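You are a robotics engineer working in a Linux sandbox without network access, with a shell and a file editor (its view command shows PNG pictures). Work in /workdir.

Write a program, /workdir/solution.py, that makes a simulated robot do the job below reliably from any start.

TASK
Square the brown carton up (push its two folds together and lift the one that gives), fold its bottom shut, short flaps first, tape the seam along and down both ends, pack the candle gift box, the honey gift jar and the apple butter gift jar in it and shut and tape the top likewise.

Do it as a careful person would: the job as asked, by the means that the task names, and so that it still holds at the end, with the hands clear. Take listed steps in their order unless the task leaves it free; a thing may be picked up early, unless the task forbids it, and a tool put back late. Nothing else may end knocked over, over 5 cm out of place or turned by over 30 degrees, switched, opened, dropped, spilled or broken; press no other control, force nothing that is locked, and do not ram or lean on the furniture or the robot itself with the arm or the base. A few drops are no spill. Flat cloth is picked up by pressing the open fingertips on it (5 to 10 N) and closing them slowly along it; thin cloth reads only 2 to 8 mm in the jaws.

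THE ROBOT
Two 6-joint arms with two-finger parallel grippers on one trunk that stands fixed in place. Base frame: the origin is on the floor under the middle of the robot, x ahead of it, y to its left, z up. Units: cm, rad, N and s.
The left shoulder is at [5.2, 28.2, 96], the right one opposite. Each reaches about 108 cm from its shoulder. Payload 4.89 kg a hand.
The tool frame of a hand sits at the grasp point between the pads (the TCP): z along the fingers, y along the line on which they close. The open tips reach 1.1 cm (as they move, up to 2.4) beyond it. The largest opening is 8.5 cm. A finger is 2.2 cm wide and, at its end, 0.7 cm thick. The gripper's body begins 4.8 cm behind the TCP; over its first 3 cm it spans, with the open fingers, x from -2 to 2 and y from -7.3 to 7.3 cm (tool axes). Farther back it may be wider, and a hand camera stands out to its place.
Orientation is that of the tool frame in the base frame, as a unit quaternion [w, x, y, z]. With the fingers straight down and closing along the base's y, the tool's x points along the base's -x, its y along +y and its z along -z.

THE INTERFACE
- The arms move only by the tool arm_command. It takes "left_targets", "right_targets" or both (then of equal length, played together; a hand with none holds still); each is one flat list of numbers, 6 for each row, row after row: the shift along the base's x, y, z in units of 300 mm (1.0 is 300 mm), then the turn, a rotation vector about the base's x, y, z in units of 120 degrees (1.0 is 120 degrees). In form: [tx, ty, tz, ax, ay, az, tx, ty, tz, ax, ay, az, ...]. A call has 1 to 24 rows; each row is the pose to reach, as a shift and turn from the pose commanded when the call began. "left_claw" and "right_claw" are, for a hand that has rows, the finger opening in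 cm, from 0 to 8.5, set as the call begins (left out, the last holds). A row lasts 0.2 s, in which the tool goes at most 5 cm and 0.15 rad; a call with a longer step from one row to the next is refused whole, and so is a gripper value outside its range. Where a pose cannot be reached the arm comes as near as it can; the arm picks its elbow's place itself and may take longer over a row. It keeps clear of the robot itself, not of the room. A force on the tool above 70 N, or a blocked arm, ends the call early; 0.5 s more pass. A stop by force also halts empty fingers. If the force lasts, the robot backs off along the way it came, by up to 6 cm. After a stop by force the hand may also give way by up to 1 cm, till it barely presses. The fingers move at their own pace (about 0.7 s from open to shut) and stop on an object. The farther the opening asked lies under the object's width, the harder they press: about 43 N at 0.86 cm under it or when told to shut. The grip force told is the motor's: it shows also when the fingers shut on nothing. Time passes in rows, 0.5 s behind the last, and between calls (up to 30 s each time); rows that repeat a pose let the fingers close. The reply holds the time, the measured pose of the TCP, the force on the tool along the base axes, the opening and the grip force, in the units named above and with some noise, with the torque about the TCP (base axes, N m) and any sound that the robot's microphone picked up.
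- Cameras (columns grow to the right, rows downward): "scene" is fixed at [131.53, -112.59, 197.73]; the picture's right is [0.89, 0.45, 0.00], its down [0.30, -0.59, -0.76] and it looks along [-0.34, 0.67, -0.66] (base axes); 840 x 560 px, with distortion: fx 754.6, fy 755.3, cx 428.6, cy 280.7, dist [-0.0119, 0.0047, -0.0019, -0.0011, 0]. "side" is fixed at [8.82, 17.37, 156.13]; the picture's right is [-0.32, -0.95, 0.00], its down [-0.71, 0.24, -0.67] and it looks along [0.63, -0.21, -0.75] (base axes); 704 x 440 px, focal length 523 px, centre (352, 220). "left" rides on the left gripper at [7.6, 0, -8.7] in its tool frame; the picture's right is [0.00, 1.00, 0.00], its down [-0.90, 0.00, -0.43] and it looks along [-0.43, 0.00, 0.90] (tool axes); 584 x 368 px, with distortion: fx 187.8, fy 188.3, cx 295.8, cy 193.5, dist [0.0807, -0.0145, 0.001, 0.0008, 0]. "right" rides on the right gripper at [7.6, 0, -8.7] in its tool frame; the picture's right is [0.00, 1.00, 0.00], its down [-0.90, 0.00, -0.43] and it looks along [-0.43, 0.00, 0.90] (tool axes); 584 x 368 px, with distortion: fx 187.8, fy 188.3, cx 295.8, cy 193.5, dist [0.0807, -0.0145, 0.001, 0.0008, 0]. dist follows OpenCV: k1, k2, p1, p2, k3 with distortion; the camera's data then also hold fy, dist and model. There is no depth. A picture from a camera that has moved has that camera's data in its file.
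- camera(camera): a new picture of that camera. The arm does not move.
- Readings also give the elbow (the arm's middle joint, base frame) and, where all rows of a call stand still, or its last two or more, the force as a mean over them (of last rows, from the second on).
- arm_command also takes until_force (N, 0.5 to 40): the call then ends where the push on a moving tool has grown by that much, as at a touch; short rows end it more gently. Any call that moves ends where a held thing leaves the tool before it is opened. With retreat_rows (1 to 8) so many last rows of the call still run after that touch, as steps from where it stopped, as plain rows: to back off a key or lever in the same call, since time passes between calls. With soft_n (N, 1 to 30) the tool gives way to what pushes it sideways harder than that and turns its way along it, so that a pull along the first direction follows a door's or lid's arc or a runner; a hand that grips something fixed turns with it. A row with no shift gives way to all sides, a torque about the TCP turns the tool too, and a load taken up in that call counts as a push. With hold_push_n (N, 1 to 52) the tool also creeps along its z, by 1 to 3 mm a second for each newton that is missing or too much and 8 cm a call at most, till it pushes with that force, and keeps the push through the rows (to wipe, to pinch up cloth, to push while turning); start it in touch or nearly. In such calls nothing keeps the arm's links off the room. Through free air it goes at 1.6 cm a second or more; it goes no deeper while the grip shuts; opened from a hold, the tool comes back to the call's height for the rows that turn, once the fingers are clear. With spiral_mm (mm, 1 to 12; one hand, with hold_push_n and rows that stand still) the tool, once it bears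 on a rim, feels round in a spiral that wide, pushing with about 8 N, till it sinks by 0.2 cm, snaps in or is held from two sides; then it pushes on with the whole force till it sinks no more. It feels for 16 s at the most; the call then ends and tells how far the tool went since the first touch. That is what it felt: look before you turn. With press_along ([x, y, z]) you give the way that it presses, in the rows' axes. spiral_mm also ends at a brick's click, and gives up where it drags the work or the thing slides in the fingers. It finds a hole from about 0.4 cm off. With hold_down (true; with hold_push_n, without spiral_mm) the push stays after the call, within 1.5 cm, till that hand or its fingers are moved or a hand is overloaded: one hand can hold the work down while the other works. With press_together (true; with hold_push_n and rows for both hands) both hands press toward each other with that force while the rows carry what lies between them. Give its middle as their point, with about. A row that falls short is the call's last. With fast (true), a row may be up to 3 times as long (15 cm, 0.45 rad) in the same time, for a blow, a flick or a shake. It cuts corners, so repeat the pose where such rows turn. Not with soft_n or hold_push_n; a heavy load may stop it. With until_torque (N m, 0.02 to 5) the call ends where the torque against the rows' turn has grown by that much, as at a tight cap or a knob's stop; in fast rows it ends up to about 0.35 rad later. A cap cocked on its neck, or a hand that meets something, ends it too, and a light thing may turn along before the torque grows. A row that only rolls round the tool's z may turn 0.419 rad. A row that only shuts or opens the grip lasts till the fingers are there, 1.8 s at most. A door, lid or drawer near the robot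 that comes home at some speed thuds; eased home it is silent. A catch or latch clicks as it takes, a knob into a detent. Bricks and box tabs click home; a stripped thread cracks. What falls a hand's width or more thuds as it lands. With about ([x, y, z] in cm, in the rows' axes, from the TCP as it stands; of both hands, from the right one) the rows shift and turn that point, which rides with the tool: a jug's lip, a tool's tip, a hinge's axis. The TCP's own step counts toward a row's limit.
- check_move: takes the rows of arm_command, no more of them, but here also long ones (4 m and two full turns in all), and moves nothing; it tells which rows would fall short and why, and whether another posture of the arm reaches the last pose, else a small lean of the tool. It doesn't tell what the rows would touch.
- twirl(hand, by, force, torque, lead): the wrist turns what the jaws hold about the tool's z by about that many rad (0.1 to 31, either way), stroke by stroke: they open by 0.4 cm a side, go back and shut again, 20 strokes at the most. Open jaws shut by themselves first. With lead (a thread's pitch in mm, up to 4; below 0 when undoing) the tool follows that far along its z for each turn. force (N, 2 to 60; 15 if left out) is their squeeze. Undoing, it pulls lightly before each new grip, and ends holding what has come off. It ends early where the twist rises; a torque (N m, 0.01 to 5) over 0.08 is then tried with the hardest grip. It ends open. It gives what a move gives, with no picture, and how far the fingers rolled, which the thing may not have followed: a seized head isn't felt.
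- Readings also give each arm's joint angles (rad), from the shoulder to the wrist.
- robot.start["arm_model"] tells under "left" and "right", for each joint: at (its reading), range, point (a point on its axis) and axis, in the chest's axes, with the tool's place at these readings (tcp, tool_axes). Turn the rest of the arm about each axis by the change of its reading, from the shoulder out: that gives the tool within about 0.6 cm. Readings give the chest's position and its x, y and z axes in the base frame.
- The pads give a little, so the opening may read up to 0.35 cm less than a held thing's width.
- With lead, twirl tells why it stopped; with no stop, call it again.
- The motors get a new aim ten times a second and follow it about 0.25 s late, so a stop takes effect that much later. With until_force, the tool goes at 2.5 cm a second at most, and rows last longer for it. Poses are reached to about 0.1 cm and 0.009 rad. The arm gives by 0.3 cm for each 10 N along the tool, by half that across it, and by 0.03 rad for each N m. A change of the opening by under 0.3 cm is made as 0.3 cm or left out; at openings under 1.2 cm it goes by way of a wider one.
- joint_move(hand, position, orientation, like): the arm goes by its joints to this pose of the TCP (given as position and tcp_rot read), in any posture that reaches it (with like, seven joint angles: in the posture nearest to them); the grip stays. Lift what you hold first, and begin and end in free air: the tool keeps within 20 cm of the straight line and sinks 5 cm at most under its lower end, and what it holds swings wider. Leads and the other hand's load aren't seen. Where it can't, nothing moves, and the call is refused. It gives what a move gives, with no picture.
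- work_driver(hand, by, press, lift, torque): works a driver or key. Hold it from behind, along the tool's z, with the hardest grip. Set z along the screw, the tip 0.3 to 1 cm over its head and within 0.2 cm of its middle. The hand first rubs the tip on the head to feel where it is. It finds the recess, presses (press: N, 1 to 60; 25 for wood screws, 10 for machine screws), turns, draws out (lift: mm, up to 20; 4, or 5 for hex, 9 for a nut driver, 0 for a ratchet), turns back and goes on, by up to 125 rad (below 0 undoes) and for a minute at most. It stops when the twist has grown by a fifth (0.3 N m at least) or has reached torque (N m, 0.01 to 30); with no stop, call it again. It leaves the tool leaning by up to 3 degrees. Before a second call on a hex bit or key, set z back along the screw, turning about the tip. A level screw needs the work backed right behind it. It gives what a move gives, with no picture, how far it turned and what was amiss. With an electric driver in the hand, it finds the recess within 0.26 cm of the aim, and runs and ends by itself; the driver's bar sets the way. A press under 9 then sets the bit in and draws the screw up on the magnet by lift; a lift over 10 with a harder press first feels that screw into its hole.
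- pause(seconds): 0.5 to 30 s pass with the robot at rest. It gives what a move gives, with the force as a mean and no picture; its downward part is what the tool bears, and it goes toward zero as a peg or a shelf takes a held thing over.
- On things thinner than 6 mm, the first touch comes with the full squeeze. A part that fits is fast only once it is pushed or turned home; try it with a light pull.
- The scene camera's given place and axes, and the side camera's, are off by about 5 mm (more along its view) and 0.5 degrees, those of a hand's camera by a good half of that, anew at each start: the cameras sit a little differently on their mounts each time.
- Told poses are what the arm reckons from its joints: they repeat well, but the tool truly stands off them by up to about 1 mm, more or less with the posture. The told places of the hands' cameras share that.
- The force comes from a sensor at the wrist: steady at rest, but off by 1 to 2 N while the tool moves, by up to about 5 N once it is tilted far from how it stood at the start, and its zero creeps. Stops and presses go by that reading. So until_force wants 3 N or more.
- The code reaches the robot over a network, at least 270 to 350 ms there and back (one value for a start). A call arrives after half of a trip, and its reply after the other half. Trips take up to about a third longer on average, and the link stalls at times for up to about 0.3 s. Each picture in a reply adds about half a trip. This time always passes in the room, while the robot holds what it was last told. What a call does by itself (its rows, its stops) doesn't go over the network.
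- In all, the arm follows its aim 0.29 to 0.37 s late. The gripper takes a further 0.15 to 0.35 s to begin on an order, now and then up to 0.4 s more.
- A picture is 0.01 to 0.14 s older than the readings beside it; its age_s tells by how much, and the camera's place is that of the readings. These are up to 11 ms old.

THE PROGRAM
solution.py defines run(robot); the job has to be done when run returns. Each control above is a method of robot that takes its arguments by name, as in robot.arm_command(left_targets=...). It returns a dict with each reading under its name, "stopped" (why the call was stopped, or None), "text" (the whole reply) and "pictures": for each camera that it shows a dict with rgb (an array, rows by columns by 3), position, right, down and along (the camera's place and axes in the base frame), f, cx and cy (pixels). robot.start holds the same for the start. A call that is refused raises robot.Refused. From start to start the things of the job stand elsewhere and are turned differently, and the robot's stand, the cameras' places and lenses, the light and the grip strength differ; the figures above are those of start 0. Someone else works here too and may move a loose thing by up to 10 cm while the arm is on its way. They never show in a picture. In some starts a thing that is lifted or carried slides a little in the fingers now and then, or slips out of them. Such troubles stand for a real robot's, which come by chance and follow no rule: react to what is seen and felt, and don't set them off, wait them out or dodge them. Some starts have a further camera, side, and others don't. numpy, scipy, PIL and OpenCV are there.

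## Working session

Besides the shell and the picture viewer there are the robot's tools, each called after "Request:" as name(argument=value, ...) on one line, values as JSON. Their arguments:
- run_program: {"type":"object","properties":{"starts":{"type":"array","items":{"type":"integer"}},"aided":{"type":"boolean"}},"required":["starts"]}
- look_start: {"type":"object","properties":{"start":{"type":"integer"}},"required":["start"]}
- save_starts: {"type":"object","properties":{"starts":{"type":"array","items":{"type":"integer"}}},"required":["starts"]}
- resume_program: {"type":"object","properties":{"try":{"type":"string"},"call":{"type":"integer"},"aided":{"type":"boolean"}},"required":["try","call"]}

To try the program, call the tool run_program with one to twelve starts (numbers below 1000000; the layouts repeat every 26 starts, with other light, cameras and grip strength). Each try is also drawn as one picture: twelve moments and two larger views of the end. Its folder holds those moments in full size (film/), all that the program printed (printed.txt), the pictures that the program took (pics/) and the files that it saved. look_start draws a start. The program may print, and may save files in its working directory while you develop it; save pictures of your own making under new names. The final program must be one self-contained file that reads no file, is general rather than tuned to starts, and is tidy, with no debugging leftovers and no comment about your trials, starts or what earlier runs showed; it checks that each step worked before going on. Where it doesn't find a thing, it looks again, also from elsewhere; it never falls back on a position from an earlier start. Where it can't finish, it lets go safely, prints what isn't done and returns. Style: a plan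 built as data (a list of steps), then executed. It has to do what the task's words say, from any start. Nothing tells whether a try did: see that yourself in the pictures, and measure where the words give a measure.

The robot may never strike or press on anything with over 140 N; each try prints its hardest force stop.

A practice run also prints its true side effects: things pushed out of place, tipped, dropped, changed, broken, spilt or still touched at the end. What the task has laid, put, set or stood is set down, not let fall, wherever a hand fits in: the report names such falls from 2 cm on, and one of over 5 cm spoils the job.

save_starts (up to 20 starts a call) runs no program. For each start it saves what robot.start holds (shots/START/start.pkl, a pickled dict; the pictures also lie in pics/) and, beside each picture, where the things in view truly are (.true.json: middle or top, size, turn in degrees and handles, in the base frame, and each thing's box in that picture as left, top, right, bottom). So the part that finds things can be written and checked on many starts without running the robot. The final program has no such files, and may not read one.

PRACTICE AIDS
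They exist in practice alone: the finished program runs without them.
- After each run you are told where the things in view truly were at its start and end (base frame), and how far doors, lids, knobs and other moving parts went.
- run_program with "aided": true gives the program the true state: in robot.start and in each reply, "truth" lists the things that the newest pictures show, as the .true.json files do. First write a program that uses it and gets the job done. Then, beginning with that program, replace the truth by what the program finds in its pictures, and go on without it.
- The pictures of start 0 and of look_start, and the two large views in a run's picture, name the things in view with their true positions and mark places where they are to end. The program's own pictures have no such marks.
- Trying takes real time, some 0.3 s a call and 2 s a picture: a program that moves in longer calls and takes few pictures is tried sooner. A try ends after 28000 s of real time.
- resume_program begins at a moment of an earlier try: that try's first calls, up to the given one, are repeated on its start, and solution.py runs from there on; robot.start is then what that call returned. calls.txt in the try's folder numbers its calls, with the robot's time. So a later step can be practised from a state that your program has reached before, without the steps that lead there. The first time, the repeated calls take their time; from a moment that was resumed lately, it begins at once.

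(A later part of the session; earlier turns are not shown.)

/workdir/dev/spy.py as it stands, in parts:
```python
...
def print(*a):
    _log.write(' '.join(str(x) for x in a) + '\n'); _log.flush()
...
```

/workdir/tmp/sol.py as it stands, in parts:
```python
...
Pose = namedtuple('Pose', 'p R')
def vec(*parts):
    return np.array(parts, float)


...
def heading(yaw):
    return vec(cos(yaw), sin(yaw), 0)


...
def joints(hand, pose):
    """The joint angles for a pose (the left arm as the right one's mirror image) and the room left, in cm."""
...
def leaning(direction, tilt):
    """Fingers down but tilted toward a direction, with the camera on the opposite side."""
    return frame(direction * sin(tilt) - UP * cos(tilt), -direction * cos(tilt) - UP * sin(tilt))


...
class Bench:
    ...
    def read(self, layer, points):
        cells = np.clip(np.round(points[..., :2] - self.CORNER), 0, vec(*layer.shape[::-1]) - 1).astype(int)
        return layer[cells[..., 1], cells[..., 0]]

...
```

```bash
cd /workdir; grep -n "def margins" -A22 src/*.py | cut -d- -f3-; grep -n "def clearance\|def gaps\|TRUNK\|def free_route" -A3 src/*.py | cut -d- -f3- | head -50; python3 - <<'E'
exec(open('/workdir/tmp/sol.py').read())
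for z in (89.3,82.3,79.3):
    for yaw in (180,90,270,0):
        q,r=joints('right',Pose(vec(29.3,-30.4,z),leaning(-heading(yaw),0))); print(z,yaw,q.round(2),round(r,1))
E
cat > solution.py <<'E'
import numpy as np, math, re
def run(robot):
    s = robot.start
    print(s['right_position'], s['right_tcp_rot'], s.get('right_joint angles'))
    for yaw in (0, 45, 90, 135, -45, -90, -135):
        rows = [0, 0, 0, 0, 0, yaw / 120, 0, 0, -0.1, 0, 0, yaw / 120]
        print(yaw, robot.check_move(right_targets=rows)['text'][:330])
E
```

```text
src/6_poses.py:195:    def margins(self, stations, without=MOVABLE):
        """For each station the least room: to the joints' limits, between the arms, and to what is on the table."""
        margins = []
        for station in stations:
            balls = bodies(station)
            gaps = [arm_gap(one[:ARM_BALLS], other) for one, other in itertools.permutations(balls, 2)]
            margins.append(min(self.bench.headroom(np.vstack(balls), without), *gaps,
                               *(room(hand, pose) for hand, pose in station.poses.items())))
        return np.array(margins)

    def support(self, spot, half_u, half_v):
        return self.bench.read(self.bench.inset, spot.world(block((-half_u, half_u), (-half_v, half_v), (0,)))).min()

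    def room_round(self, flat):
        return self.bench.headroom(carpet(flat, HALF_FLAT, HALF_TUBE), self.MOVABLE)

    def squaring_margins(self, flat):
        return np.append(self.margins(squaring_stations(flat) + carrying_stations(flat, self.work)),
                         [self.support(flat, HALF_FLAT + 2, 4), self.support(flat, HALF_FLAT, HALF_TUBE) + 5,
                          self.room_round(flat) + 1])

    def making_margins(self, spot):
        return np.append(self.margins(making_stations(spot)),
src/2_arms.py:284:    def clearance(self, row, hands):
        """The room between the arms, and between those of these hands and what is on the table."""
        balls = {hand: body(hand, row[hand], self.load[hand])[1] for hand in HANDS}
        return vec(arm_gap(*balls.values()), min(self.bench.headroom(balls[hand]) for hand in hands))

src/2_arms.py:289:    def free_route(self, goals):
        """The lowest route that leaves enough room, or failing that the roomiest; None if even that is too tight."""
        first, last = (self.clearance({hand: joints(hand, poses.get(hand, self.aim[hand]))[0] for hand in HANDS}, goals)
                       for poses in ({}, goals))

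src/8b_gun.py:76:    def clearance(self, spot):
        """The room that a gun lying at this spot has to the table's edge and to other things."""
        to_edge = self.planner.support(spot.step(8), 12, 3)
        return min(to_edge, self.bench.headroom(carpet(spot.step(9), 16, 6), self.AROUND))
89.3 180 [-0.08 -0.55  2.62  2.07  1.57 -0.08] 6.1
89.3 90 [-0.08 -0.55  2.62  2.07  1.57  1.49] 6.1
89.3 270 [-0.08 -0.55  2.62  2.07  1.57 -1.65] 6.1
89.3 0 [-0.08 -0.55  2.62  2.07  1.57  3.06] -0.3
82.3 180 [-0.08 -0.31  2.75  2.44  1.57 -0.08] 2.7
82.3 90 [-0.08 -0.31  2.75  2.44  1.57  1.49] 2.7
82.3 270 [-0.08 -0.31  2.75  2.44  1.57 -1.65] 2.7
82.3 0 [-0.08 -0.31  2.75  2.44  1.57  3.06] -0.3
79.3 180 [-0.08 -0.15  2.8   2.65  1.57 -0.08] 1.6
79.3 90 [-0.08 -0.15  2.8   2.65  1.57  1.49] 1.6
79.3 270 [-0.08 -0.15  2.8   2.65  1.57 -1.65] 1.6
79.3 0 [-0.08 -0.15  2.8   2.65  1.57  3.06] -0.3
```

Request:
resume_program(try="089_start134", call=29)

```text
start 134: the program ran to its end; ended at 61 s after 7 calls; force stops 0; side effects: none; picture: runs/090_start134/film.png
truly, at the start (base frame, cm): brown carton middle [38.5, -50.6, 74.2], turned -88.0 degrees; candle gift box middle [45.9, -13.2, 75.6], turned -161.0 degrees; brown carton inside top [33.5, -50.7, 81.8], turned -88.0 degrees; honey gift jar middle [47.9, -29.1, 77.0], turned 128.0 degrees; apple butter gift jar middle [35.1, -28.0, 77.0], turned 146.0 degrees; brown carton left wall middle [38.3, -47.0, 74.8], turned to 2.0 degrees (shut 90.0, open 0.0); brown carton back wall middle [39.0, -65.5, 75.1], turned to 178.0 degrees (shut 90.0, open 0.0); brown carton left bottom flap middle [29.4, -47.4, 74.8], turned to 0.0 degrees (shut 90.0, open 0.0); brown carton front bottom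 flap middle [29.1, -50.9, 74.2], turned to 0.0 degrees (shut 90.0, open 0.0); brown carton left top flap middle [47.3, -46.7, 74.8], turned to 0.0 degrees (shut 90.0, open 0.0); brown carton front top flap middle [47.9, -50.2, 74.2], turned to 0.0 degrees (shut 90.0, open 0.0); brown carton back bottom flap middle [29.6, -65.9, 75.1], turned to 0.0 degrees (shut 90.0, open 0.0); brown carton back top flap middle [48.4, -65.2, 75.1], turned to 0.0 degrees (shut 90.0, open 0.0); brown carton right wall middle [39.1, -69.1, 74.4], turned to 2.0 degrees (shut 90.0, open 0.0); brown carton right bottom flap middle [30.1, -69.4, 74.4], turned to -0.0 degrees (shut 90.0, open 0.0); brown carton right top flap middle [48.1, -68.7, 74.4], turned to -0.0 degrees (shut 90.0, open 0.0)
truly, at the end (base frame, cm): brown carton middle [38.5, -50.6, 74.2], turned -88.0 degrees; candle gift box middle [45.9, -13.2, 75.6], turned -161.0 degrees; brown carton inside top [33.5, -50.7, 81.8], turned -88.0 degrees; honey gift jar middle [47.9, -29.1, 77.0], turned 128.0 degrees; apple butter gift jar middle [29.4, -30.6, 77.0], turned 146.0 degrees; brown carton left bottom flap middle [29.4, -47.4, 74.8], turned to 0.0 degrees (shut 90.0, open 0.0); brown carton left wall middle [38.3, -47.0, 74.8], turned to 2.0 degrees (shut 90.0, open 0.0); brown carton front bottom flap middle [29.1, -50.9, 74.2], turned to 0.0 degrees (shut 90.0, open 0.0); brown carton left top flap middle [47.3, -46.7, 74.8], turned to 0.0 degrees (shut 90.0, open 0.0); brown carton front top flap middle [47.9, -50.2, 74.2], turned to 0.0 degrees (shut 90.0, open 0.0); brown carton back bottom flap middle [29.6, -65.9, 75.1], turned to 0.0 degrees (shut 90.0, open 0.0); brown carton back wall middle [39.0, -65.5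, 75.1], turned to 178.0 degrees (shut 90.0, open 0.0); brown carton right bottom flap middle [30.1, -69.4, 74.4], turned to -0.0 degrees (shut 90.0, open 0.0); brown carton back top flap middle [48.4, -65.2, 75.1], turned to 0.0 degrees (shut 90.0, open 0.0); brown carton right wall middle [39.1, -69.1, 74.4], turned to 2.0 degrees (shut 90.0, open 0.0); brown carton right top flap middle [48.1, -68.7, 74.4], turned to -0.0 degrees (shut 90.0, open 0.0)
truly, parts that move: brown carton left wall turns from 90 (shut) to 0 (open) degrees: 2 at the start, 2 to 2 on the way, 2 at the end; brown carton back wall turns from 90 (shut) to 0 (open) degrees: 178 at the start, 178 to 178 on the way, 178 at the end; brown carton left bottom flap turns from 90 (shut) to 0 (open) degrees: 0 at the start, 0 to 0 on the way, 0 at the end; brown carton front bottom flap turns from 90 (shut) to 0 (open) degrees: 0 at the start, 0 to 0 on the way, 0 at the end; brown carton left top flap turns from 90 (shut) to 0 (open) degrees: 0 at the start, 0 to 0 on the way, 0 at the end; brown carton front top flap turns from 90 (shut) to 0 (open) degrees: 0 at the start, 0 to 0 on the way, 0 at the end; brown carton back bottom flap turns from 90 (shut) to 0 (open) degrees: 0 at the start, 0 to 0 on the way, 0 at the end; brown carton back top flap turns from 90 (shut) to 0 (open) degrees: 0 at the start, 0 to 0 on the way, 0 at the end
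[29.36, -30.53, 82.33] [0.001, -0.001, 1.0, -0.003] [-0.079, -0.309, 0.0, 2.751, 2.445, 1.576, -0.08]
0 right hand would fall short: row 2 (row 2: the arm would meet the robot's body; short by 1.6 cm and 0.0 rad; no clear posture reaches the last pose from here; it does with the tool turned by [-0.262, 0.0, 0.0] rad about the base axes)
45 right hand would fall short: row 2 (row 2: the arm would meet the robot's body; short by 1.6 cm and 0.0 rad; no clear posture reaches the last pose from here; it does with the tool turned by [-0.262, 0.0, 0.0] rad about the base axes)
90 right hand would fall short: row 2 (row 2: the arm would meet the robot's body; short by 1.5 cm and 0.0 rad; no clear posture reaches the last pose from here; it does with the tool turned by [0.0, -0.262, 0.0] rad about the base axes)
135 right hand would fall short: row 2 (row 2: the arm would meet the robot's body; short by 1.4 cm and 0.0 rad; no clear posture reaches the last pose from here; it does with the tool turned by [0.192, -0.192, 0.0] rad about the base axes)
-45 right hand would fall short: row 2 (row 2: the arm would meet the robot's body; short by 1.5 cm and 0.0 rad; no clear posture reaches the last pose from here; it does with the tool turned by [-0.192, 0.192, 0.0] rad about the base axes)
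-90 right hand would fall short: row 2 (row 2: the arm would meet the robot's body; short by 1.4 cm and 0.0 rad; no clear posture reaches the last pose from here; it does with the tool turned by [0.0, 0.262, 0.0] rad about the base axes)
-135 right hand would fall short: row 2 (row 2: the arm would meet the robot's body; short by 1.1 cm and 0.0 rad; no clear posture reaches the last pose from here; it does with the tool turned by [0.192, 0.192, 0.0] rad about the base axes)
```

```bash
cd /workdir; dev/b.sh final; diff solution.py tmp/solution_089.py && echo same; wc -l solution.py; cat src/2_arms.py
```

```text
same
2210 solution.py
# ---------------------------------------------------------------- a model of the arms

SHOULDER = vec(6, -42, 96)
UPPER_ARM, FOREARM, WRIST_ASIDE, WRIST_AHEAD, TOOL = 42.5, 39.2, 13.4, 10.0, 24.2
FINGER_REACH = 109.0
JOINT_RANGE = np.array([[-2.96, 2.96], [-1.65, 1.95], [-1.0, 2.86], [-1.15, 4.76], [0.15, 2.96], [-3.05, 3.05]])
MIRROR = {'right': np.eye(3), 'left': np.diag([1.0, -1.0, 1.0])}
EYE = vec(7.6, 0, -8.7)
ARM_BALLS = 18
HAND_BALLS = np.array([(0, 0, -25.7, 4.5), (0, 0, -20, 4.3), (0, 0, -15, 4.0), (0, 0, -11, 4.0), (7.8, 0, -9.5, 2.6),
                       (-4, 0, -10, 2.6), (0, 4.5, -5.5, 2.6), (0, -4.5, -5.5, 2.6), (0, 3, 0, 2.0), (0, -3, 0, 2.0)])


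def tip_reach(opening):
    """How far the fingertips stand beyond the TCP."""
    return float(np.interp(opening, [0, 3, 5, 7, 8.5], [2.4, 2.3, 2.05, 1.6, 1.1]))


def touching(point, normal, R, opening):
    """The pose in which the fingertips just touch a surface at this point."""
    facing = R.T @ normal
    clear = 1.1 * abs(facing[0]) + (opening / 2 + 0.7) * abs(facing[1])
    return Pose(point - R[:, 2] * tip_reach(opening) + normal * clear, R)


def joints(hand, pose):
    """The joint angles for a pose (the left arm as the right one's mirror image) and the room left, in cm."""
    mirror = MIRROR[hand]
    x, z = mirror @ pose.R[:, 0], mirror @ pose.R[:, 2]
    wrist = mirror @ pose.p - TOOL * z - SHOULDER
    pan = math.atan2(wrist[1], wrist[0]) - math.asin(min(1.0, WRIST_ASIDE / math.hypot(wrist[0], wrist[1])))
    ahead, beside = vec(math.cos(pan), math.sin(pan), 0), vec(-math.sin(pan), math.cos(pan), 0)
    pitch = math.atan2(-(z @ ahead), -z[2])
    link = ahead * math.cos(pitch) - UP * math.sin(pitch)
    out, high = (wrist - WRIST_AHEAD * link) @ ahead, wrist[2] - WRIST_AHEAD * link[2]
    span = math.hypot(out, high)
    elbow = math.acos(max(-1.0, min(1.0, (span ** 2 - UPPER_ARM ** 2 - FOREARM ** 2) / (2 * UPPER_ARM * FOREARM))))
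    lift = math.atan2(out, high) - math.atan2(FOREARM * math.sin(elbow), UPPER_ARM + FOREARM * math.cos(elbow))
    q = vec(pan, lift, elbow, (lift + elbow - pitch + 1.33) % math.tau - 1.33,
            math.acos(max(-1.0, min(1.0, z @ beside))), math.atan2(cross(x, link) @ z, -link @ x))
    to_limit = min((q - JOINT_RANGE[:, 0]).min(), (JOINT_RANGE[:, 1] - q).min())
    return q, min(UPPER_ARM + FOREARM - span, 25 * to_limit)


def room(hand, *poses):
    return min(joints(hand, pose)[1] for pose in poses)


def body(hand, q, load=()):
    """The tool's pose at these joint angles, and balls (x, y, z, radius) that cover the arm, hand and load."""
    ahead, beside = vec(math.cos(q[0]), math.sin(q[0]), 0), vec(-math.sin(q[0]), math.cos(q[0]), 0)
    pitch = q[1] + q[2] - q[3]
    link = ahead * math.cos(pitch) - UP * math.sin(pitch)
    elbow = SHOULDER + UPPER_ARM * (ahead * math.sin(q[1]) + UP * math.cos(q[1]))
    wrist = elbow + FOREARM * (ahead * math.sin(q[1] + q[2]) + UP * math.cos(q[1] + q[2]))
    z = beside * math.cos(q[4]) - math.sin(q[4]) * (ahead * math.sin(pitch) + UP * math.cos(pitch))
    x = -link * math.cos(q[5]) - cross(z, link) * math.sin(q[5])
    mirror = MIRROR[hand]
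    pose = Pose(mirror @ (wrist + WRIST_AHEAD * link + WRIST_ASIDE * beside + TOOL * z), frame(mirror @ z, mirror @ x))
    arm = [(*(SHOULDER + (elbow - SHOULDER) * k + 13.8 * beside), 6.2) for k in (0, 0.25, 0.5, 0.75, 1.0)]
    arm += [(*point, 6.2) for point in (SHOULDER, elbow, elbow + 6 * beside)]
    arm += [(*(elbow + (wrist - elbow) * k + 0.7 * beside), 4.5) for k in (0.2, 0.36, 0.52, 0.68, 0.84)]
    arm += [(*(wrist + k * beside), 4.5) for k in (-1.5, 4, 9)]
    arm += [(*(wrist + WRIST_ASIDE * beside + k * link), 4.5) for k in (-1.5, 4)]
    arm, tool = np.array(arm), np.array([*HAND_BALLS, *load])
    arm[:, :3] = arm[:, :3] @ mirror
    tool[:, :3] = pose.p + tool[:, :3] @ pose.R.T
    return pose, np.vstack([arm, tool])


def arm_gap(one, other):
    """The room between two arms' balls, beyond what the robot keeps free by itself."""
    distance = np.linalg.norm(one[:, None, :3] - other[None, :, :3], axis=2)
    return float((distance - one[:, None, 3] - other[None, :, 3]).min()) - 3.0


def within_reach(hand, pose):
    """The pose, drawn in toward the shoulder as far as is needed to reach it."""
    inward = unit((MIRROR[hand] @ SHOULDER - pose.p) * vec(1, 1, 0))
    for distance in range(0, 40, 2):
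        if joints(hand, moved(pose, inward * distance))[0][2] > 0.35:
            break
    return moved(pose, inward * distance)


def outward(hand, point):
    """The level direction in which this arm points when it reaches for the point."""
    offset = MIRROR[hand] @ point - SHOULDER
    return MIRROR[hand] @ heading(bearing(offset) - math.degrees(math.asin(min(1.0, WRIST_ASIDE / norm(offset[:2])))))


def leaning(direction, tilt):
    """Fingers down but tilted toward a direction, with the camera on the opposite side."""
    return frame(direction * sin(tilt) - UP * cos(tilt), -direction * cos(tilt) - UP * sin(tilt))


def camera_over(R):
    """The same fingers with the camera on the other side."""
    return R @ np.diag([-1.0, -1.0, 1.0])


def aside(hand, turn=0.0):
    """Where a hand waits that has nothing to do: before its shoulder, or turned outward from there."""
    place = SHOULDER + 49 * heading(-turn) + UP * 12
    return Pose(MIRROR[hand] @ place, leaning(MIRROR[hand] @ heading(-turn), 0))


def overlook(hand, point, distance, short=0.0):
    """A pose from which the hand's camera, aimed this far short of a point, sees it from above, past the fingers."""
    point = point - short * outward(hand, point)
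    direction = outward(hand, point)
    for tilt in range(0, 51, 5):
        R = leaning(direction, tilt)
        pose = Pose(point - (R[:, 2] - 0.1 * R[:, 0]) * distance - R @ EYE, R)
        if room(hand, pose) > 2:
            break
    return within_reach(hand, pose)


# ---------------------------------------------------------------- moving the arms

def between(start, goal, count):
    turn = twist(start.R, goal.R)
    return [Pose(start.p + (goal.p - start.p) * k / count, Rotation.from_rotvec(turn * k / count).as_matrix() @ start.R)
            for k in range(1, count + 1)]


def rows_needed(start, goal, step, turn):
    return max(1, math.ceil(max(norm(goal.p - start.p) / step, norm(twist(start.R, goal.R)) / turn) - 1e-6))


class Arms:
    """Both arms, with the poses that they were last told to take."""

    def __init__(self, robot, bench):
        self.robot, self.bench, self.reply = robot, bench, robot.start
        self.aim = {hand: self.pose(hand) for hand in HANDS}
        self.held, self.load = dict.fromkeys(HANDS), dict.fromkeys(HANDS, ())
        self.heard, self.lost = '', {}

    def pose(self, hand):
        w, x, y, z = self.reply[hand + '_tcp_rot']
        return Pose(vec(*self.reply[hand + '_position']), Rotation.from_quat([x, y, z, w]).as_matrix())

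    def force(self, hand):
        return vec(*self.reply[hand + '_contact_force'])

    def opening(self, hand):
        return self.reply[hand + '_grip_width']

    def holds(self, hand):
        return self.opening(hand) > 1.2 and self.reply[hand + '_grip_force'] > 3

    def take_reply(self, reply):
        self.reply = reply
        self.heard += ' '.join(re.findall(r'heard:.*', reply['text']))
        for hand in HANDS:
            if self.held[hand] and not self.holds(hand):
                kind = self.held[hand]
                self.lose(hand, kind)
                raise Slipped(f'the {kind.name} has slipped from the {hand} hand')

    def lose(self, hand, kind):
        """Keeps which hand lost a thing and where, until it is taken again."""
        self.held[hand], self.load[hand] = None, ()
        self.lost[kind.name] = hand, Spot(*self.pose(hand).p[:2]).p

    def wait(self, seconds):
        self.take_reply(self.robot.pause(seconds=seconds))

    def play(self, paths, claws=None, until=None):
        """Plays rows of poses, as many for each hand. Tells whether a touch of `until` newtons ended them."""
        count, done = len(next(iter(paths.values()))), 0
        extras = {hand + '_claw': float(opening) for hand, opening in (claws or {}).items()}
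        while done < count:
            call = dict(extras, until_force=until) if until else dict(extras)
            for hand, path in paths.items():
                start = self.aim[hand]
                call[hand + '_targets'] = [float(x) for pose in path[done:done + 24]
                                           for x in (*(pose.p - start.p) / 30, *twist(start.R, pose.R) * 3 / math.tau)]
            try:
                reply = self.robot.arm_command(**call)
            except self.robot.Refused as refusal:
                raise Trouble(f'a move was refused: {refusal}')
            self.reply, extras = reply, {}
            stopped, short = reply['stopped'], 'out of reach' in reply['text']
            self.aim.update({hand: path[done:done + 24][-1] for hand, path in paths.items()})
            self.aim.update({hand: self.pose(hand) for hand in (HANDS if stopped else paths if short else ())})
            self.take_reply(reply)
            if stopped and until and 'force on the tool changed' in stopped:
                return True
            if stopped and 'left the tool' not in stopped:
                raise Trouble(f'an arm was stopped: {stopped}')
            if stopped:
                done += max(int(re.search(r'row (\d+)', stopped)[1]) - 1, 0)
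            else:
                done += 24
                if short and any(norm(self.aim[hand].p - path[:done][-1].p) > 0.7 for hand, path in paths.items()):
                    raise Trouble('a pose was out of reach')
        return False

    def move(self, *stations, step=3.0, turn=0.12, claws=None, until=None):
        """Goes straight through stations, each with a pose for one hand or both; gently with a thing in hand."""
        last = {hand: self.aim[hand] for hand in stations[0]}
        paths = {hand: [] for hand in last}
        if any(self.held[hand] for hand in last):
            step, turn = min(step, 1.5), min(turn, 0.06)
        for station in stations:
            count = max(rows_needed(last[hand], station[hand], step, turn) for hand in last)
            for hand in last:
                paths[hand] += between(last[hand], station[hand], count)
            last = station
        return self.play(paths, claws, until)

    def shift(self, hand, by, **options):
        return self.move({hand: moved(self.aim[hand], by)}, **options)

    def feel(self, hand, by, force=4.0):
        """Goes slowly until the hand touches something, and tells where that was."""
        if not self.shift(hand, by, step=0.3, until=force):
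            raise Trouble(f'the {hand} hand did not meet what it felt for')
        return self.aim[hand].p

    def approach(self, *stations):
        """Goes where nothing should be in the way, and stops if something is."""
        if self.move(*stations, step=0.5, turn=0.04, until=7.0):
            raise Trouble('a hand met something on its way')

    def grip(self, hand, kind, opening, width, load):
        """Shuts the fingers on a thing of this width; the load is given as balls in the tool's frame."""
        self.play({hand: [self.aim[hand]] * 4}, {hand: opening})
        if not self.holds(hand) or abs(self.opening(hand) - width) > 0.7:
            self.lose(hand, kind)
            self.release(hand, 8.5)
            raise Trouble(f'the {hand} hand did not get hold of the {kind.name}')
        self.held[hand], self.load[hand] = kind, load
        self.lost.pop(kind.name, None)
        self.bench.note(kind.name, None)

    def release(self, hand, opening):
        self.held[hand], self.load[hand] = None, ()
        self.play({hand: [self.aim[hand]] * 3}, {hand: opening})

    def headroom(self, hand, pose):
        return self.bench.headroom(body(hand, joints(hand, pose)[0], self.load[hand])[1])

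    def raised(self, hand, pose):
        """The pose, as much higher as is needed to keep the arm off what is on the table."""
        choices = [pose, *(within_reach(hand, moved(pose, UP * height)) for height in range(3, 31, 3))]
        return next((choice for choice in choices if self.headroom(hand, choice) > 0), choices[-1])

    def back_off(self, hand):
        """Lifts a hand clear of whatever it was at."""
        pose = self.aim[hand]
        if self.held[hand] and self.headroom(hand, pose) > 1.5:
            return
        if pose.p[2] < TABLE + 32:
            self.move({hand: within_reach(hand, moved(pose, UP * min(TABLE + 32 - pose.p[2], 12)))}, step=1.5)

    def swing(self, hand, goal, opening, turn=0.12):
        """Goes by the joints, which turns the wrist whichever way its limits allow."""
        start, end = joints(hand, self.aim[hand])[0], joints(hand, goal)[0]
        self.move(*({hand: body(hand, q)[0]} for q in np.linspace(start, end, 12)[1:-1]), {hand: goal},
                  turn=turn, claws={hand: opening})

    def route(self, goals, level, order):
        """Joint angles, row by row, that lead to the goals by way of the given height."""
        now = {hand: joints(hand, self.aim[hand])[0] for hand in HANDS}
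        legs = {}
        for hand, goal in goals.items():
            high = [within_reach(hand, moved(pose, UP * (level - pose.p[2]))) if pose.p[2] < level else pose
                    for pose in (self.aim[hand], goal)]
            legs[hand] = [joints(hand, pose)[0] for pose in (*high, goal)]
        steps = [(0, HANDS)] + [(1, hands) for hands in order] + [(2, HANDS)]
        rows = []
        for leg, hands in steps:
            target = {hand: legs[hand][leg] if hand in hands and hand in goals else now[hand] for hand in HANDS}
            change = {hand: target[hand] - now[hand] for hand in HANDS}
            count = math.ceil(max(np.abs(change[hand] * (3, 2.5, 1.5, 1, 1, 0.8)).max() for hand in HANDS) / 0.1)
            rows += [{hand: now[hand] + change[hand] * k / count for hand in HANDS} for k in range(1, count + 1)]
            now = target
        return rows

    def clearance(self, row, hands):
        """The room between the arms, and between those of these hands and what is on the table."""
        balls = {hand: body(hand, row[hand], self.load[hand])[1] for hand in HANDS}
        return vec(arm_gap(*balls.values()), min(self.bench.headroom(balls[hand]) for hand in hands))

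    def free_route(self, goals):
        """The lowest route that leaves enough room, or failing that the roomiest; None if even that is too tight."""
        first, last = (self.clearance({hand: joints(hand, poses.get(hand, self.aim[hand]))[0] for hand in HANDS}, goals)
                       for poses in ({}, goals))
        if last[0] < -1.5:
            return None
        wanted = np.minimum(np.minimum(first, last) - 0.3, 3.0)
        orders = [[HANDS], [['left'], ['right']], [['right'], ['left']]] if len(goals) == 2 else [[HANDS]]
        best = -math.inf, None
        for level, order in itertools.product((0, 14, 22, 30, 38, 46), orders):
            rows = self.route(goals, TABLE + level, order)
            clear = np.min([last, *(self.clearance(row, goals) for row in rows[::2])], axis=0)
            if (clear >= wanted).all():
                return rows
            best = max(best, ((clear - np.minimum(wanted, 0)).min(), rows), key=lambda choice: choice[0])
        return best[1] if best[0] > -1 else None

    def travel(self, goals, claws=None):
        """Takes one hand or both to poses in free air, round the other arm and over what is on the table."""
        if min(room(hand, goal) for hand, goal in goals.items()) < 0:
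            raise Trouble('a pose is out of reach')
        for goals in (goals, *({hand: goals.get(hand, aside(hand, turn)) for hand in HANDS} for turn in (0, 40))):
            rows = self.free_route(goals)
            if rows is not None:
                break
        else:
            raise Trouble('there is no free way for the arms')
        self.move(*({hand: body(hand, row[hand])[0] for hand in goals} for row in rows[:-1]), goals, goals,
                  step=4.5, turn=0.14, claws=claws)
        self.aim.update({hand: self.pose(hand) for hand in goals})
```

```bash
cd /workdir; cat src/8a_gifts.py
```

```text
# ---------------------------------------------------------------- handling the gifts

# How a hand may lean at a gift where it has no room to stand upright.
LEANS = (0, 15, -15, 30, -30)
# Ways to turn a lying jar up: the side of the hand's camera, the hand's lean toward the lid, and the turn.
UPENDINGS = ((1, 35, 90), (1, 20, 82), (1, 5, 67), (-1, 50, 90), (-1, 30, 70), (1, 0, 0), (-1, 0, 0))


def jar_pose(spot, side, lean, turn):
    """The hand on a jar that rests on the table with its lid raised by this turn."""
    R = leaning(-spot.u, lean - turn)
    middle = spot.at(z=JAR_RADIUS * cos(turn) + JAR_HEIGHT / 2 * sin(turn))
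    return Pose(middle - 0.6 * R[:, 2], R if side > 0 else camera_over(R))


class Gifts:
    """Moves gifts out of the way, and packs them."""

    def __init__(self, arms, eyes, planner, carton):
        self.arms, self.eyes, self.planner, self.carton = arms, eyes, planner, carton
        self.lean = 0

    def grasps(self, kind, spot, lean):
        how = HANDLING[kind.name]
        ways = [heading(spot.yaw + turn) for turn in range(0, 360, kind.period or 20)]
        return [Pose(spot.at(z=how.height) - way * how.offset, leaning(-way, lean)) for way in ways]

    def ease(self, hand, kind, pose):
        """The room that a hand has at a grasp, with a slight liking for its camera on the robot's side."""
        stations = [Station({hand: pose}), Station({hand: moved(pose, UP * 10)})]
        margins = self.planner.margins(stations, ('table', kind.name))
        return min(margins.min(), 5.0) - 0.5 * pose.R[:, 0] @ outward(hand, pose.p)

    def best_grasp(self, hand, kind, spot, lean):
        return max(self.grasps(kind, spot, lean), key=partial(self.ease, hand, kind))

    def ease_at(self, hand, kind, spot, lean):
        return self.ease(hand, kind, self.best_grasp(hand, kind, spot, lean))

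    def access(self, hand, kind, spot):
        """How well a hand gets at a gift, and at which lean. It leans only to gain room that it lacks."""
        return max((min(self.ease_at(hand, kind, spot, lean), 1.5) - abs(lean) / 30, lean) for lean in LEANS)

    def hands_for(self, kind):
        """The hands that can take a gift where it is; the left one first, unless it is short of room."""
        eases = {hand: self.access(hand, kind, self.eyes.spot(kind))[0] for hand in HANDS}
        if max(eases.values()) < -2:
            raise Trouble(f'no hand can get at the {kind.name}')
        return sorted((hand for hand in HANDS if eases[hand] >= -2), key=lambda hand: -eases[hand])

    def look_before_grasp(self, hand, kind, match):
        self.lean = self.access(hand, kind, match.spot)[1]
        return self.eyes.look_from({hand: moved(self.best_grasp(hand, kind, match.spot, self.lean), UP * 10)})

    def pick(self, hand, kind):
        """Takes a gift from above."""
        arms, how, before = self.arms, HANDLING[kind.name], self.eyes.spot(kind)
        arms.travel({other: aside(other) for other in HANDS if other != hand})
        spot = self.eyes.inspect(partial(self.look_before_grasp, hand, kind), kind, tolerance=2.0).spot
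        if not spot.near(before, 1.5, 15) and self.access(hand, kind, spot)[0] < 0:
            raise Trouble(f'the {kind.name} has moved to where the {hand} hand has no room')
        grasp = max(self.grasps(kind, spot, self.lean), key=lambda pose: np.sum(pose.R * arms.aim[hand].R))
        arms.move({hand: moved(grasp, UP * 7)})
        for height in (3, 0):
            arms.approach({hand: moved(grasp, UP * height)})
            near = fit(self.eyes.take(hand), kind, spot, stride=1.0)
            if near.score <= 0 or not near.spot.near(spot, 1.2, 15):
                raise Trouble(f'the {kind.name} is no longer under the hand')
        load = [(*(spot.at(sign * (how.radius - 2.7), 0, 2.7) - grasp.p) @ grasp.R, 3.0) for sign in (-1, 1)]
        arms.grip(hand, kind, how.width - 0.45, how.width, load)
        arms.shift(hand, UP * 3, step=1.5)

    def set_down(self, hand, kind, pose, height):
        self.arms.travel({hand: moved(pose, UP * height)})
        self.lower(hand, kind, pose, height)

    def lower(self, hand, kind, pose, height):
        """Lowers a gift until it stands, lets go only then, and rises again."""
        arms = self.arms
        if not arms.move({hand: moved(pose, -UP * 1.5)}, step=0.5, until=4.0) or arms.aim[hand].p[2] > pose.p[2] + 2.4:
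            raise Trouble(f'the {kind.name} did not come to stand')
        arms.release(hand, HANDLING[kind.name].width + 0.9)
        arms.move({hand: moved(pose, UP * max(height, 9))}, step=2.0)

    def put_on_table(self, hand, kind, place, yaws=range(0, 180, 30)):
        spots = [Spot(*place[:2], yaw) for yaw in (yaws if kind.period else [0])]
        spot = max(spots, key=partial(self.ease_at, hand, kind, lean=self.lean))
        self.set_down(hand, kind, self.best_grasp(hand, kind, spot, self.lean), 3)
        self.eyes.expect(kind, spot)

    def put_down_held(self):
        for hand, kind in self.arms.held.items():
            if kind and kind.name in HANDLING:
                self.put_on_table(hand, kind, next(self.planner.parkings(kind, hand), self.eyes.spot(kind).p))

    def pick_upright(self, kind):
        """Takes a gift with an upright hand and tells which. A hand that has to lean first moves it to a free place."""
        for _ in range(3):
            hand = self.hands_for(kind)[0]
            self.pick(hand, kind)
            if not self.lean:
                return hand
            self.put_on_table(hand, kind, next(self.planner.parkings(kind, hand, -math.inf), self.eyes.spot(kind).p))
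        raise Trouble(f'there is no room to take the {kind.name} with an upright hand')

    def stand_up(self, kind, spot):
        """Takes a jar that lies on its side and sets it on a free place, turned up as far as there is room for."""
        def ease(hand, pose):
            stations = [Station({hand: pose}), Station({hand: moved(pose, UP * 4 - pose.R[:, 2] * 5)})]
            over_table = self.planner.margins(stations, (kind.name,))[0]
            return min(*self.planner.margins(stations, ('table', kind.name)), 2.0, 4 * over_table)

        def worth(choice):
            hand, (side, lean, turn) = choice
            return 2 * ease(hand, jar_pose(spot, side, lean, 0)) + turn / 90

        arms, width = self.arms, HANDLING[kind.name].width
        hand, (side, lean, turn) = max(itertools.product(HANDS, UPENDINGS), key=worth)
        taken, place = jar_pose(spot, side, lean, 0), next(self.planner.parkings(kind, hand), None)
        if ease(hand, taken) < -1 or place is None:
            raise Trouble(f'there is no room to stand the {kind.name} up')
        stood = max((jar_pose(Spot(*place[:2], yaw), side, lean, turn) for yaw in range(0, 360, 20)),
                    key=lambda pose: ease(hand, pose) + 0.1 * room(hand, pose))
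        arms.travel({hand: moved(taken, UP * 4 - taken.R[:, 2] * 5)}, {hand: 8.5})
        arms.approach({hand: taken})
        arms.grip(hand, kind, width - 0.6, width, [(0, 0, 0.6, 4.0)])
        arms.shift(hand, UP * 4, step=1.5)
        self.set_down(hand, kind, stood, 3)
        self.eyes.expect(kind, Spot(*place[:2]))
        arms.lose(hand, kind)

    def recover(self, kind):
        """Finds a gift that a hand has lost, sees how it lies, and stands it up if it is a jar on its side."""
        eyes, kinds = self.eyes, landings(kind)
        for _ in range(3) if kind.name in self.arms.lost else ():
            eyes.hunt(*kinds)
            hand, match = self.hands_for(kind)[0], eyes.known[kind.name]
            views = eyes.look_over(hand, match.spot.p, 22) + self.look_before_grasp(hand, kind, match)
            if not eyes.seek(views, *kinds):
                raise Trouble(f'the {kind.name} is not to be seen where it fell')
            if eyes.known[kind.name].kind is kind:
                return
            self.stand_up(kind, lid_end(views, kind, eyes.spot(kind)))

    def set_aside(self, kind):
        for hand in self.hands_for(kind):
            place = next(self.planner.parkings(kind, hand), None)
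            if place is not None:
                self.pick(hand, kind)
                self.put_on_table(hand, kind, place)
                if not self.eyes.inspect_from(hand, self.arms.aim[hand], kind).near(Spot(*place[:2]), 2.5):
                    raise Trouble(f'the {kind.name} is not where it was put')
                return
        raise Trouble(f'there is no free place for the {kind.name}')

    def clear_the_way(self):
        """Sets aside the gifts that stand where the carton and the hands will be."""
        for kind in sorted(GOODS, key=lambda kind: -norm(self.eyes.spot(kind).p - self.planner.work.p)):
            self.recover(kind)
            if self.planner.in_the_way(kind):
                self.set_aside(kind)

    def look_inside(self, hand, kind, spot):
        """How far a gift in the carton lies from its place there; None if it is not in the carton."""
        how = HANDLING[kind.name]
        views = self.eyes.look_from({hand: moved(packed_pose(spot, kind.name), UP * OVER_FLAPS)})
        floor = self.eyes.bench.footprint(spot.world(block((-9.5, 9.5), (-6, 6), (0,))))
        match = search(views, kind._replace(least=how.shown), floor, spot.yaw + 90)
        return match.spot.p - spot.at(how.place[0], how.place[1] - how.offset) if match.sound else None

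    def reseat(self, hand, kind, spot, off):
        """Lifts a gift that has slipped into the carton near its place, and sets it down properly."""
        arms, how, pose = self.arms, HANDLING[kind.name], packed_pose(spot, kind.name)
        arms.move({hand: moved(pose, off + UP * 9)}, claws={hand: how.width + 1.6})
        arms.approach({hand: moved(pose, off - UP * 0.3)})
        arms.grip(hand, kind, how.width - 0.45, how.width, ())
        arms.move({hand: moved(pose, off + UP * 4)}, {hand: moved(pose, UP * 4)})
        self.lower(hand, kind, pose, OVER_FLAPS)

    def pack(self, kind):
        spot, hand = self.carton.settle(UPRIGHT).spot, self.hands_for(kind)[0]
        off = self.look_inside(hand, kind, spot) if self.eyes.astray(kind) else None
        if off is None:
            self.recover(kind)
            hand = self.pick_upright(kind)
            self.set_down(hand, kind, packed_pose(spot, kind.name), OVER_FLAPS)
        elif self.arms.lost.pop(kind.name, None) and norm(off) < 2.5:
            self.reseat(hand, kind, spot, off)
        if self.look_inside(hand, kind, spot) is None:
            raise Trouble(f'the {kind.name} is not to be seen in the carton')
```

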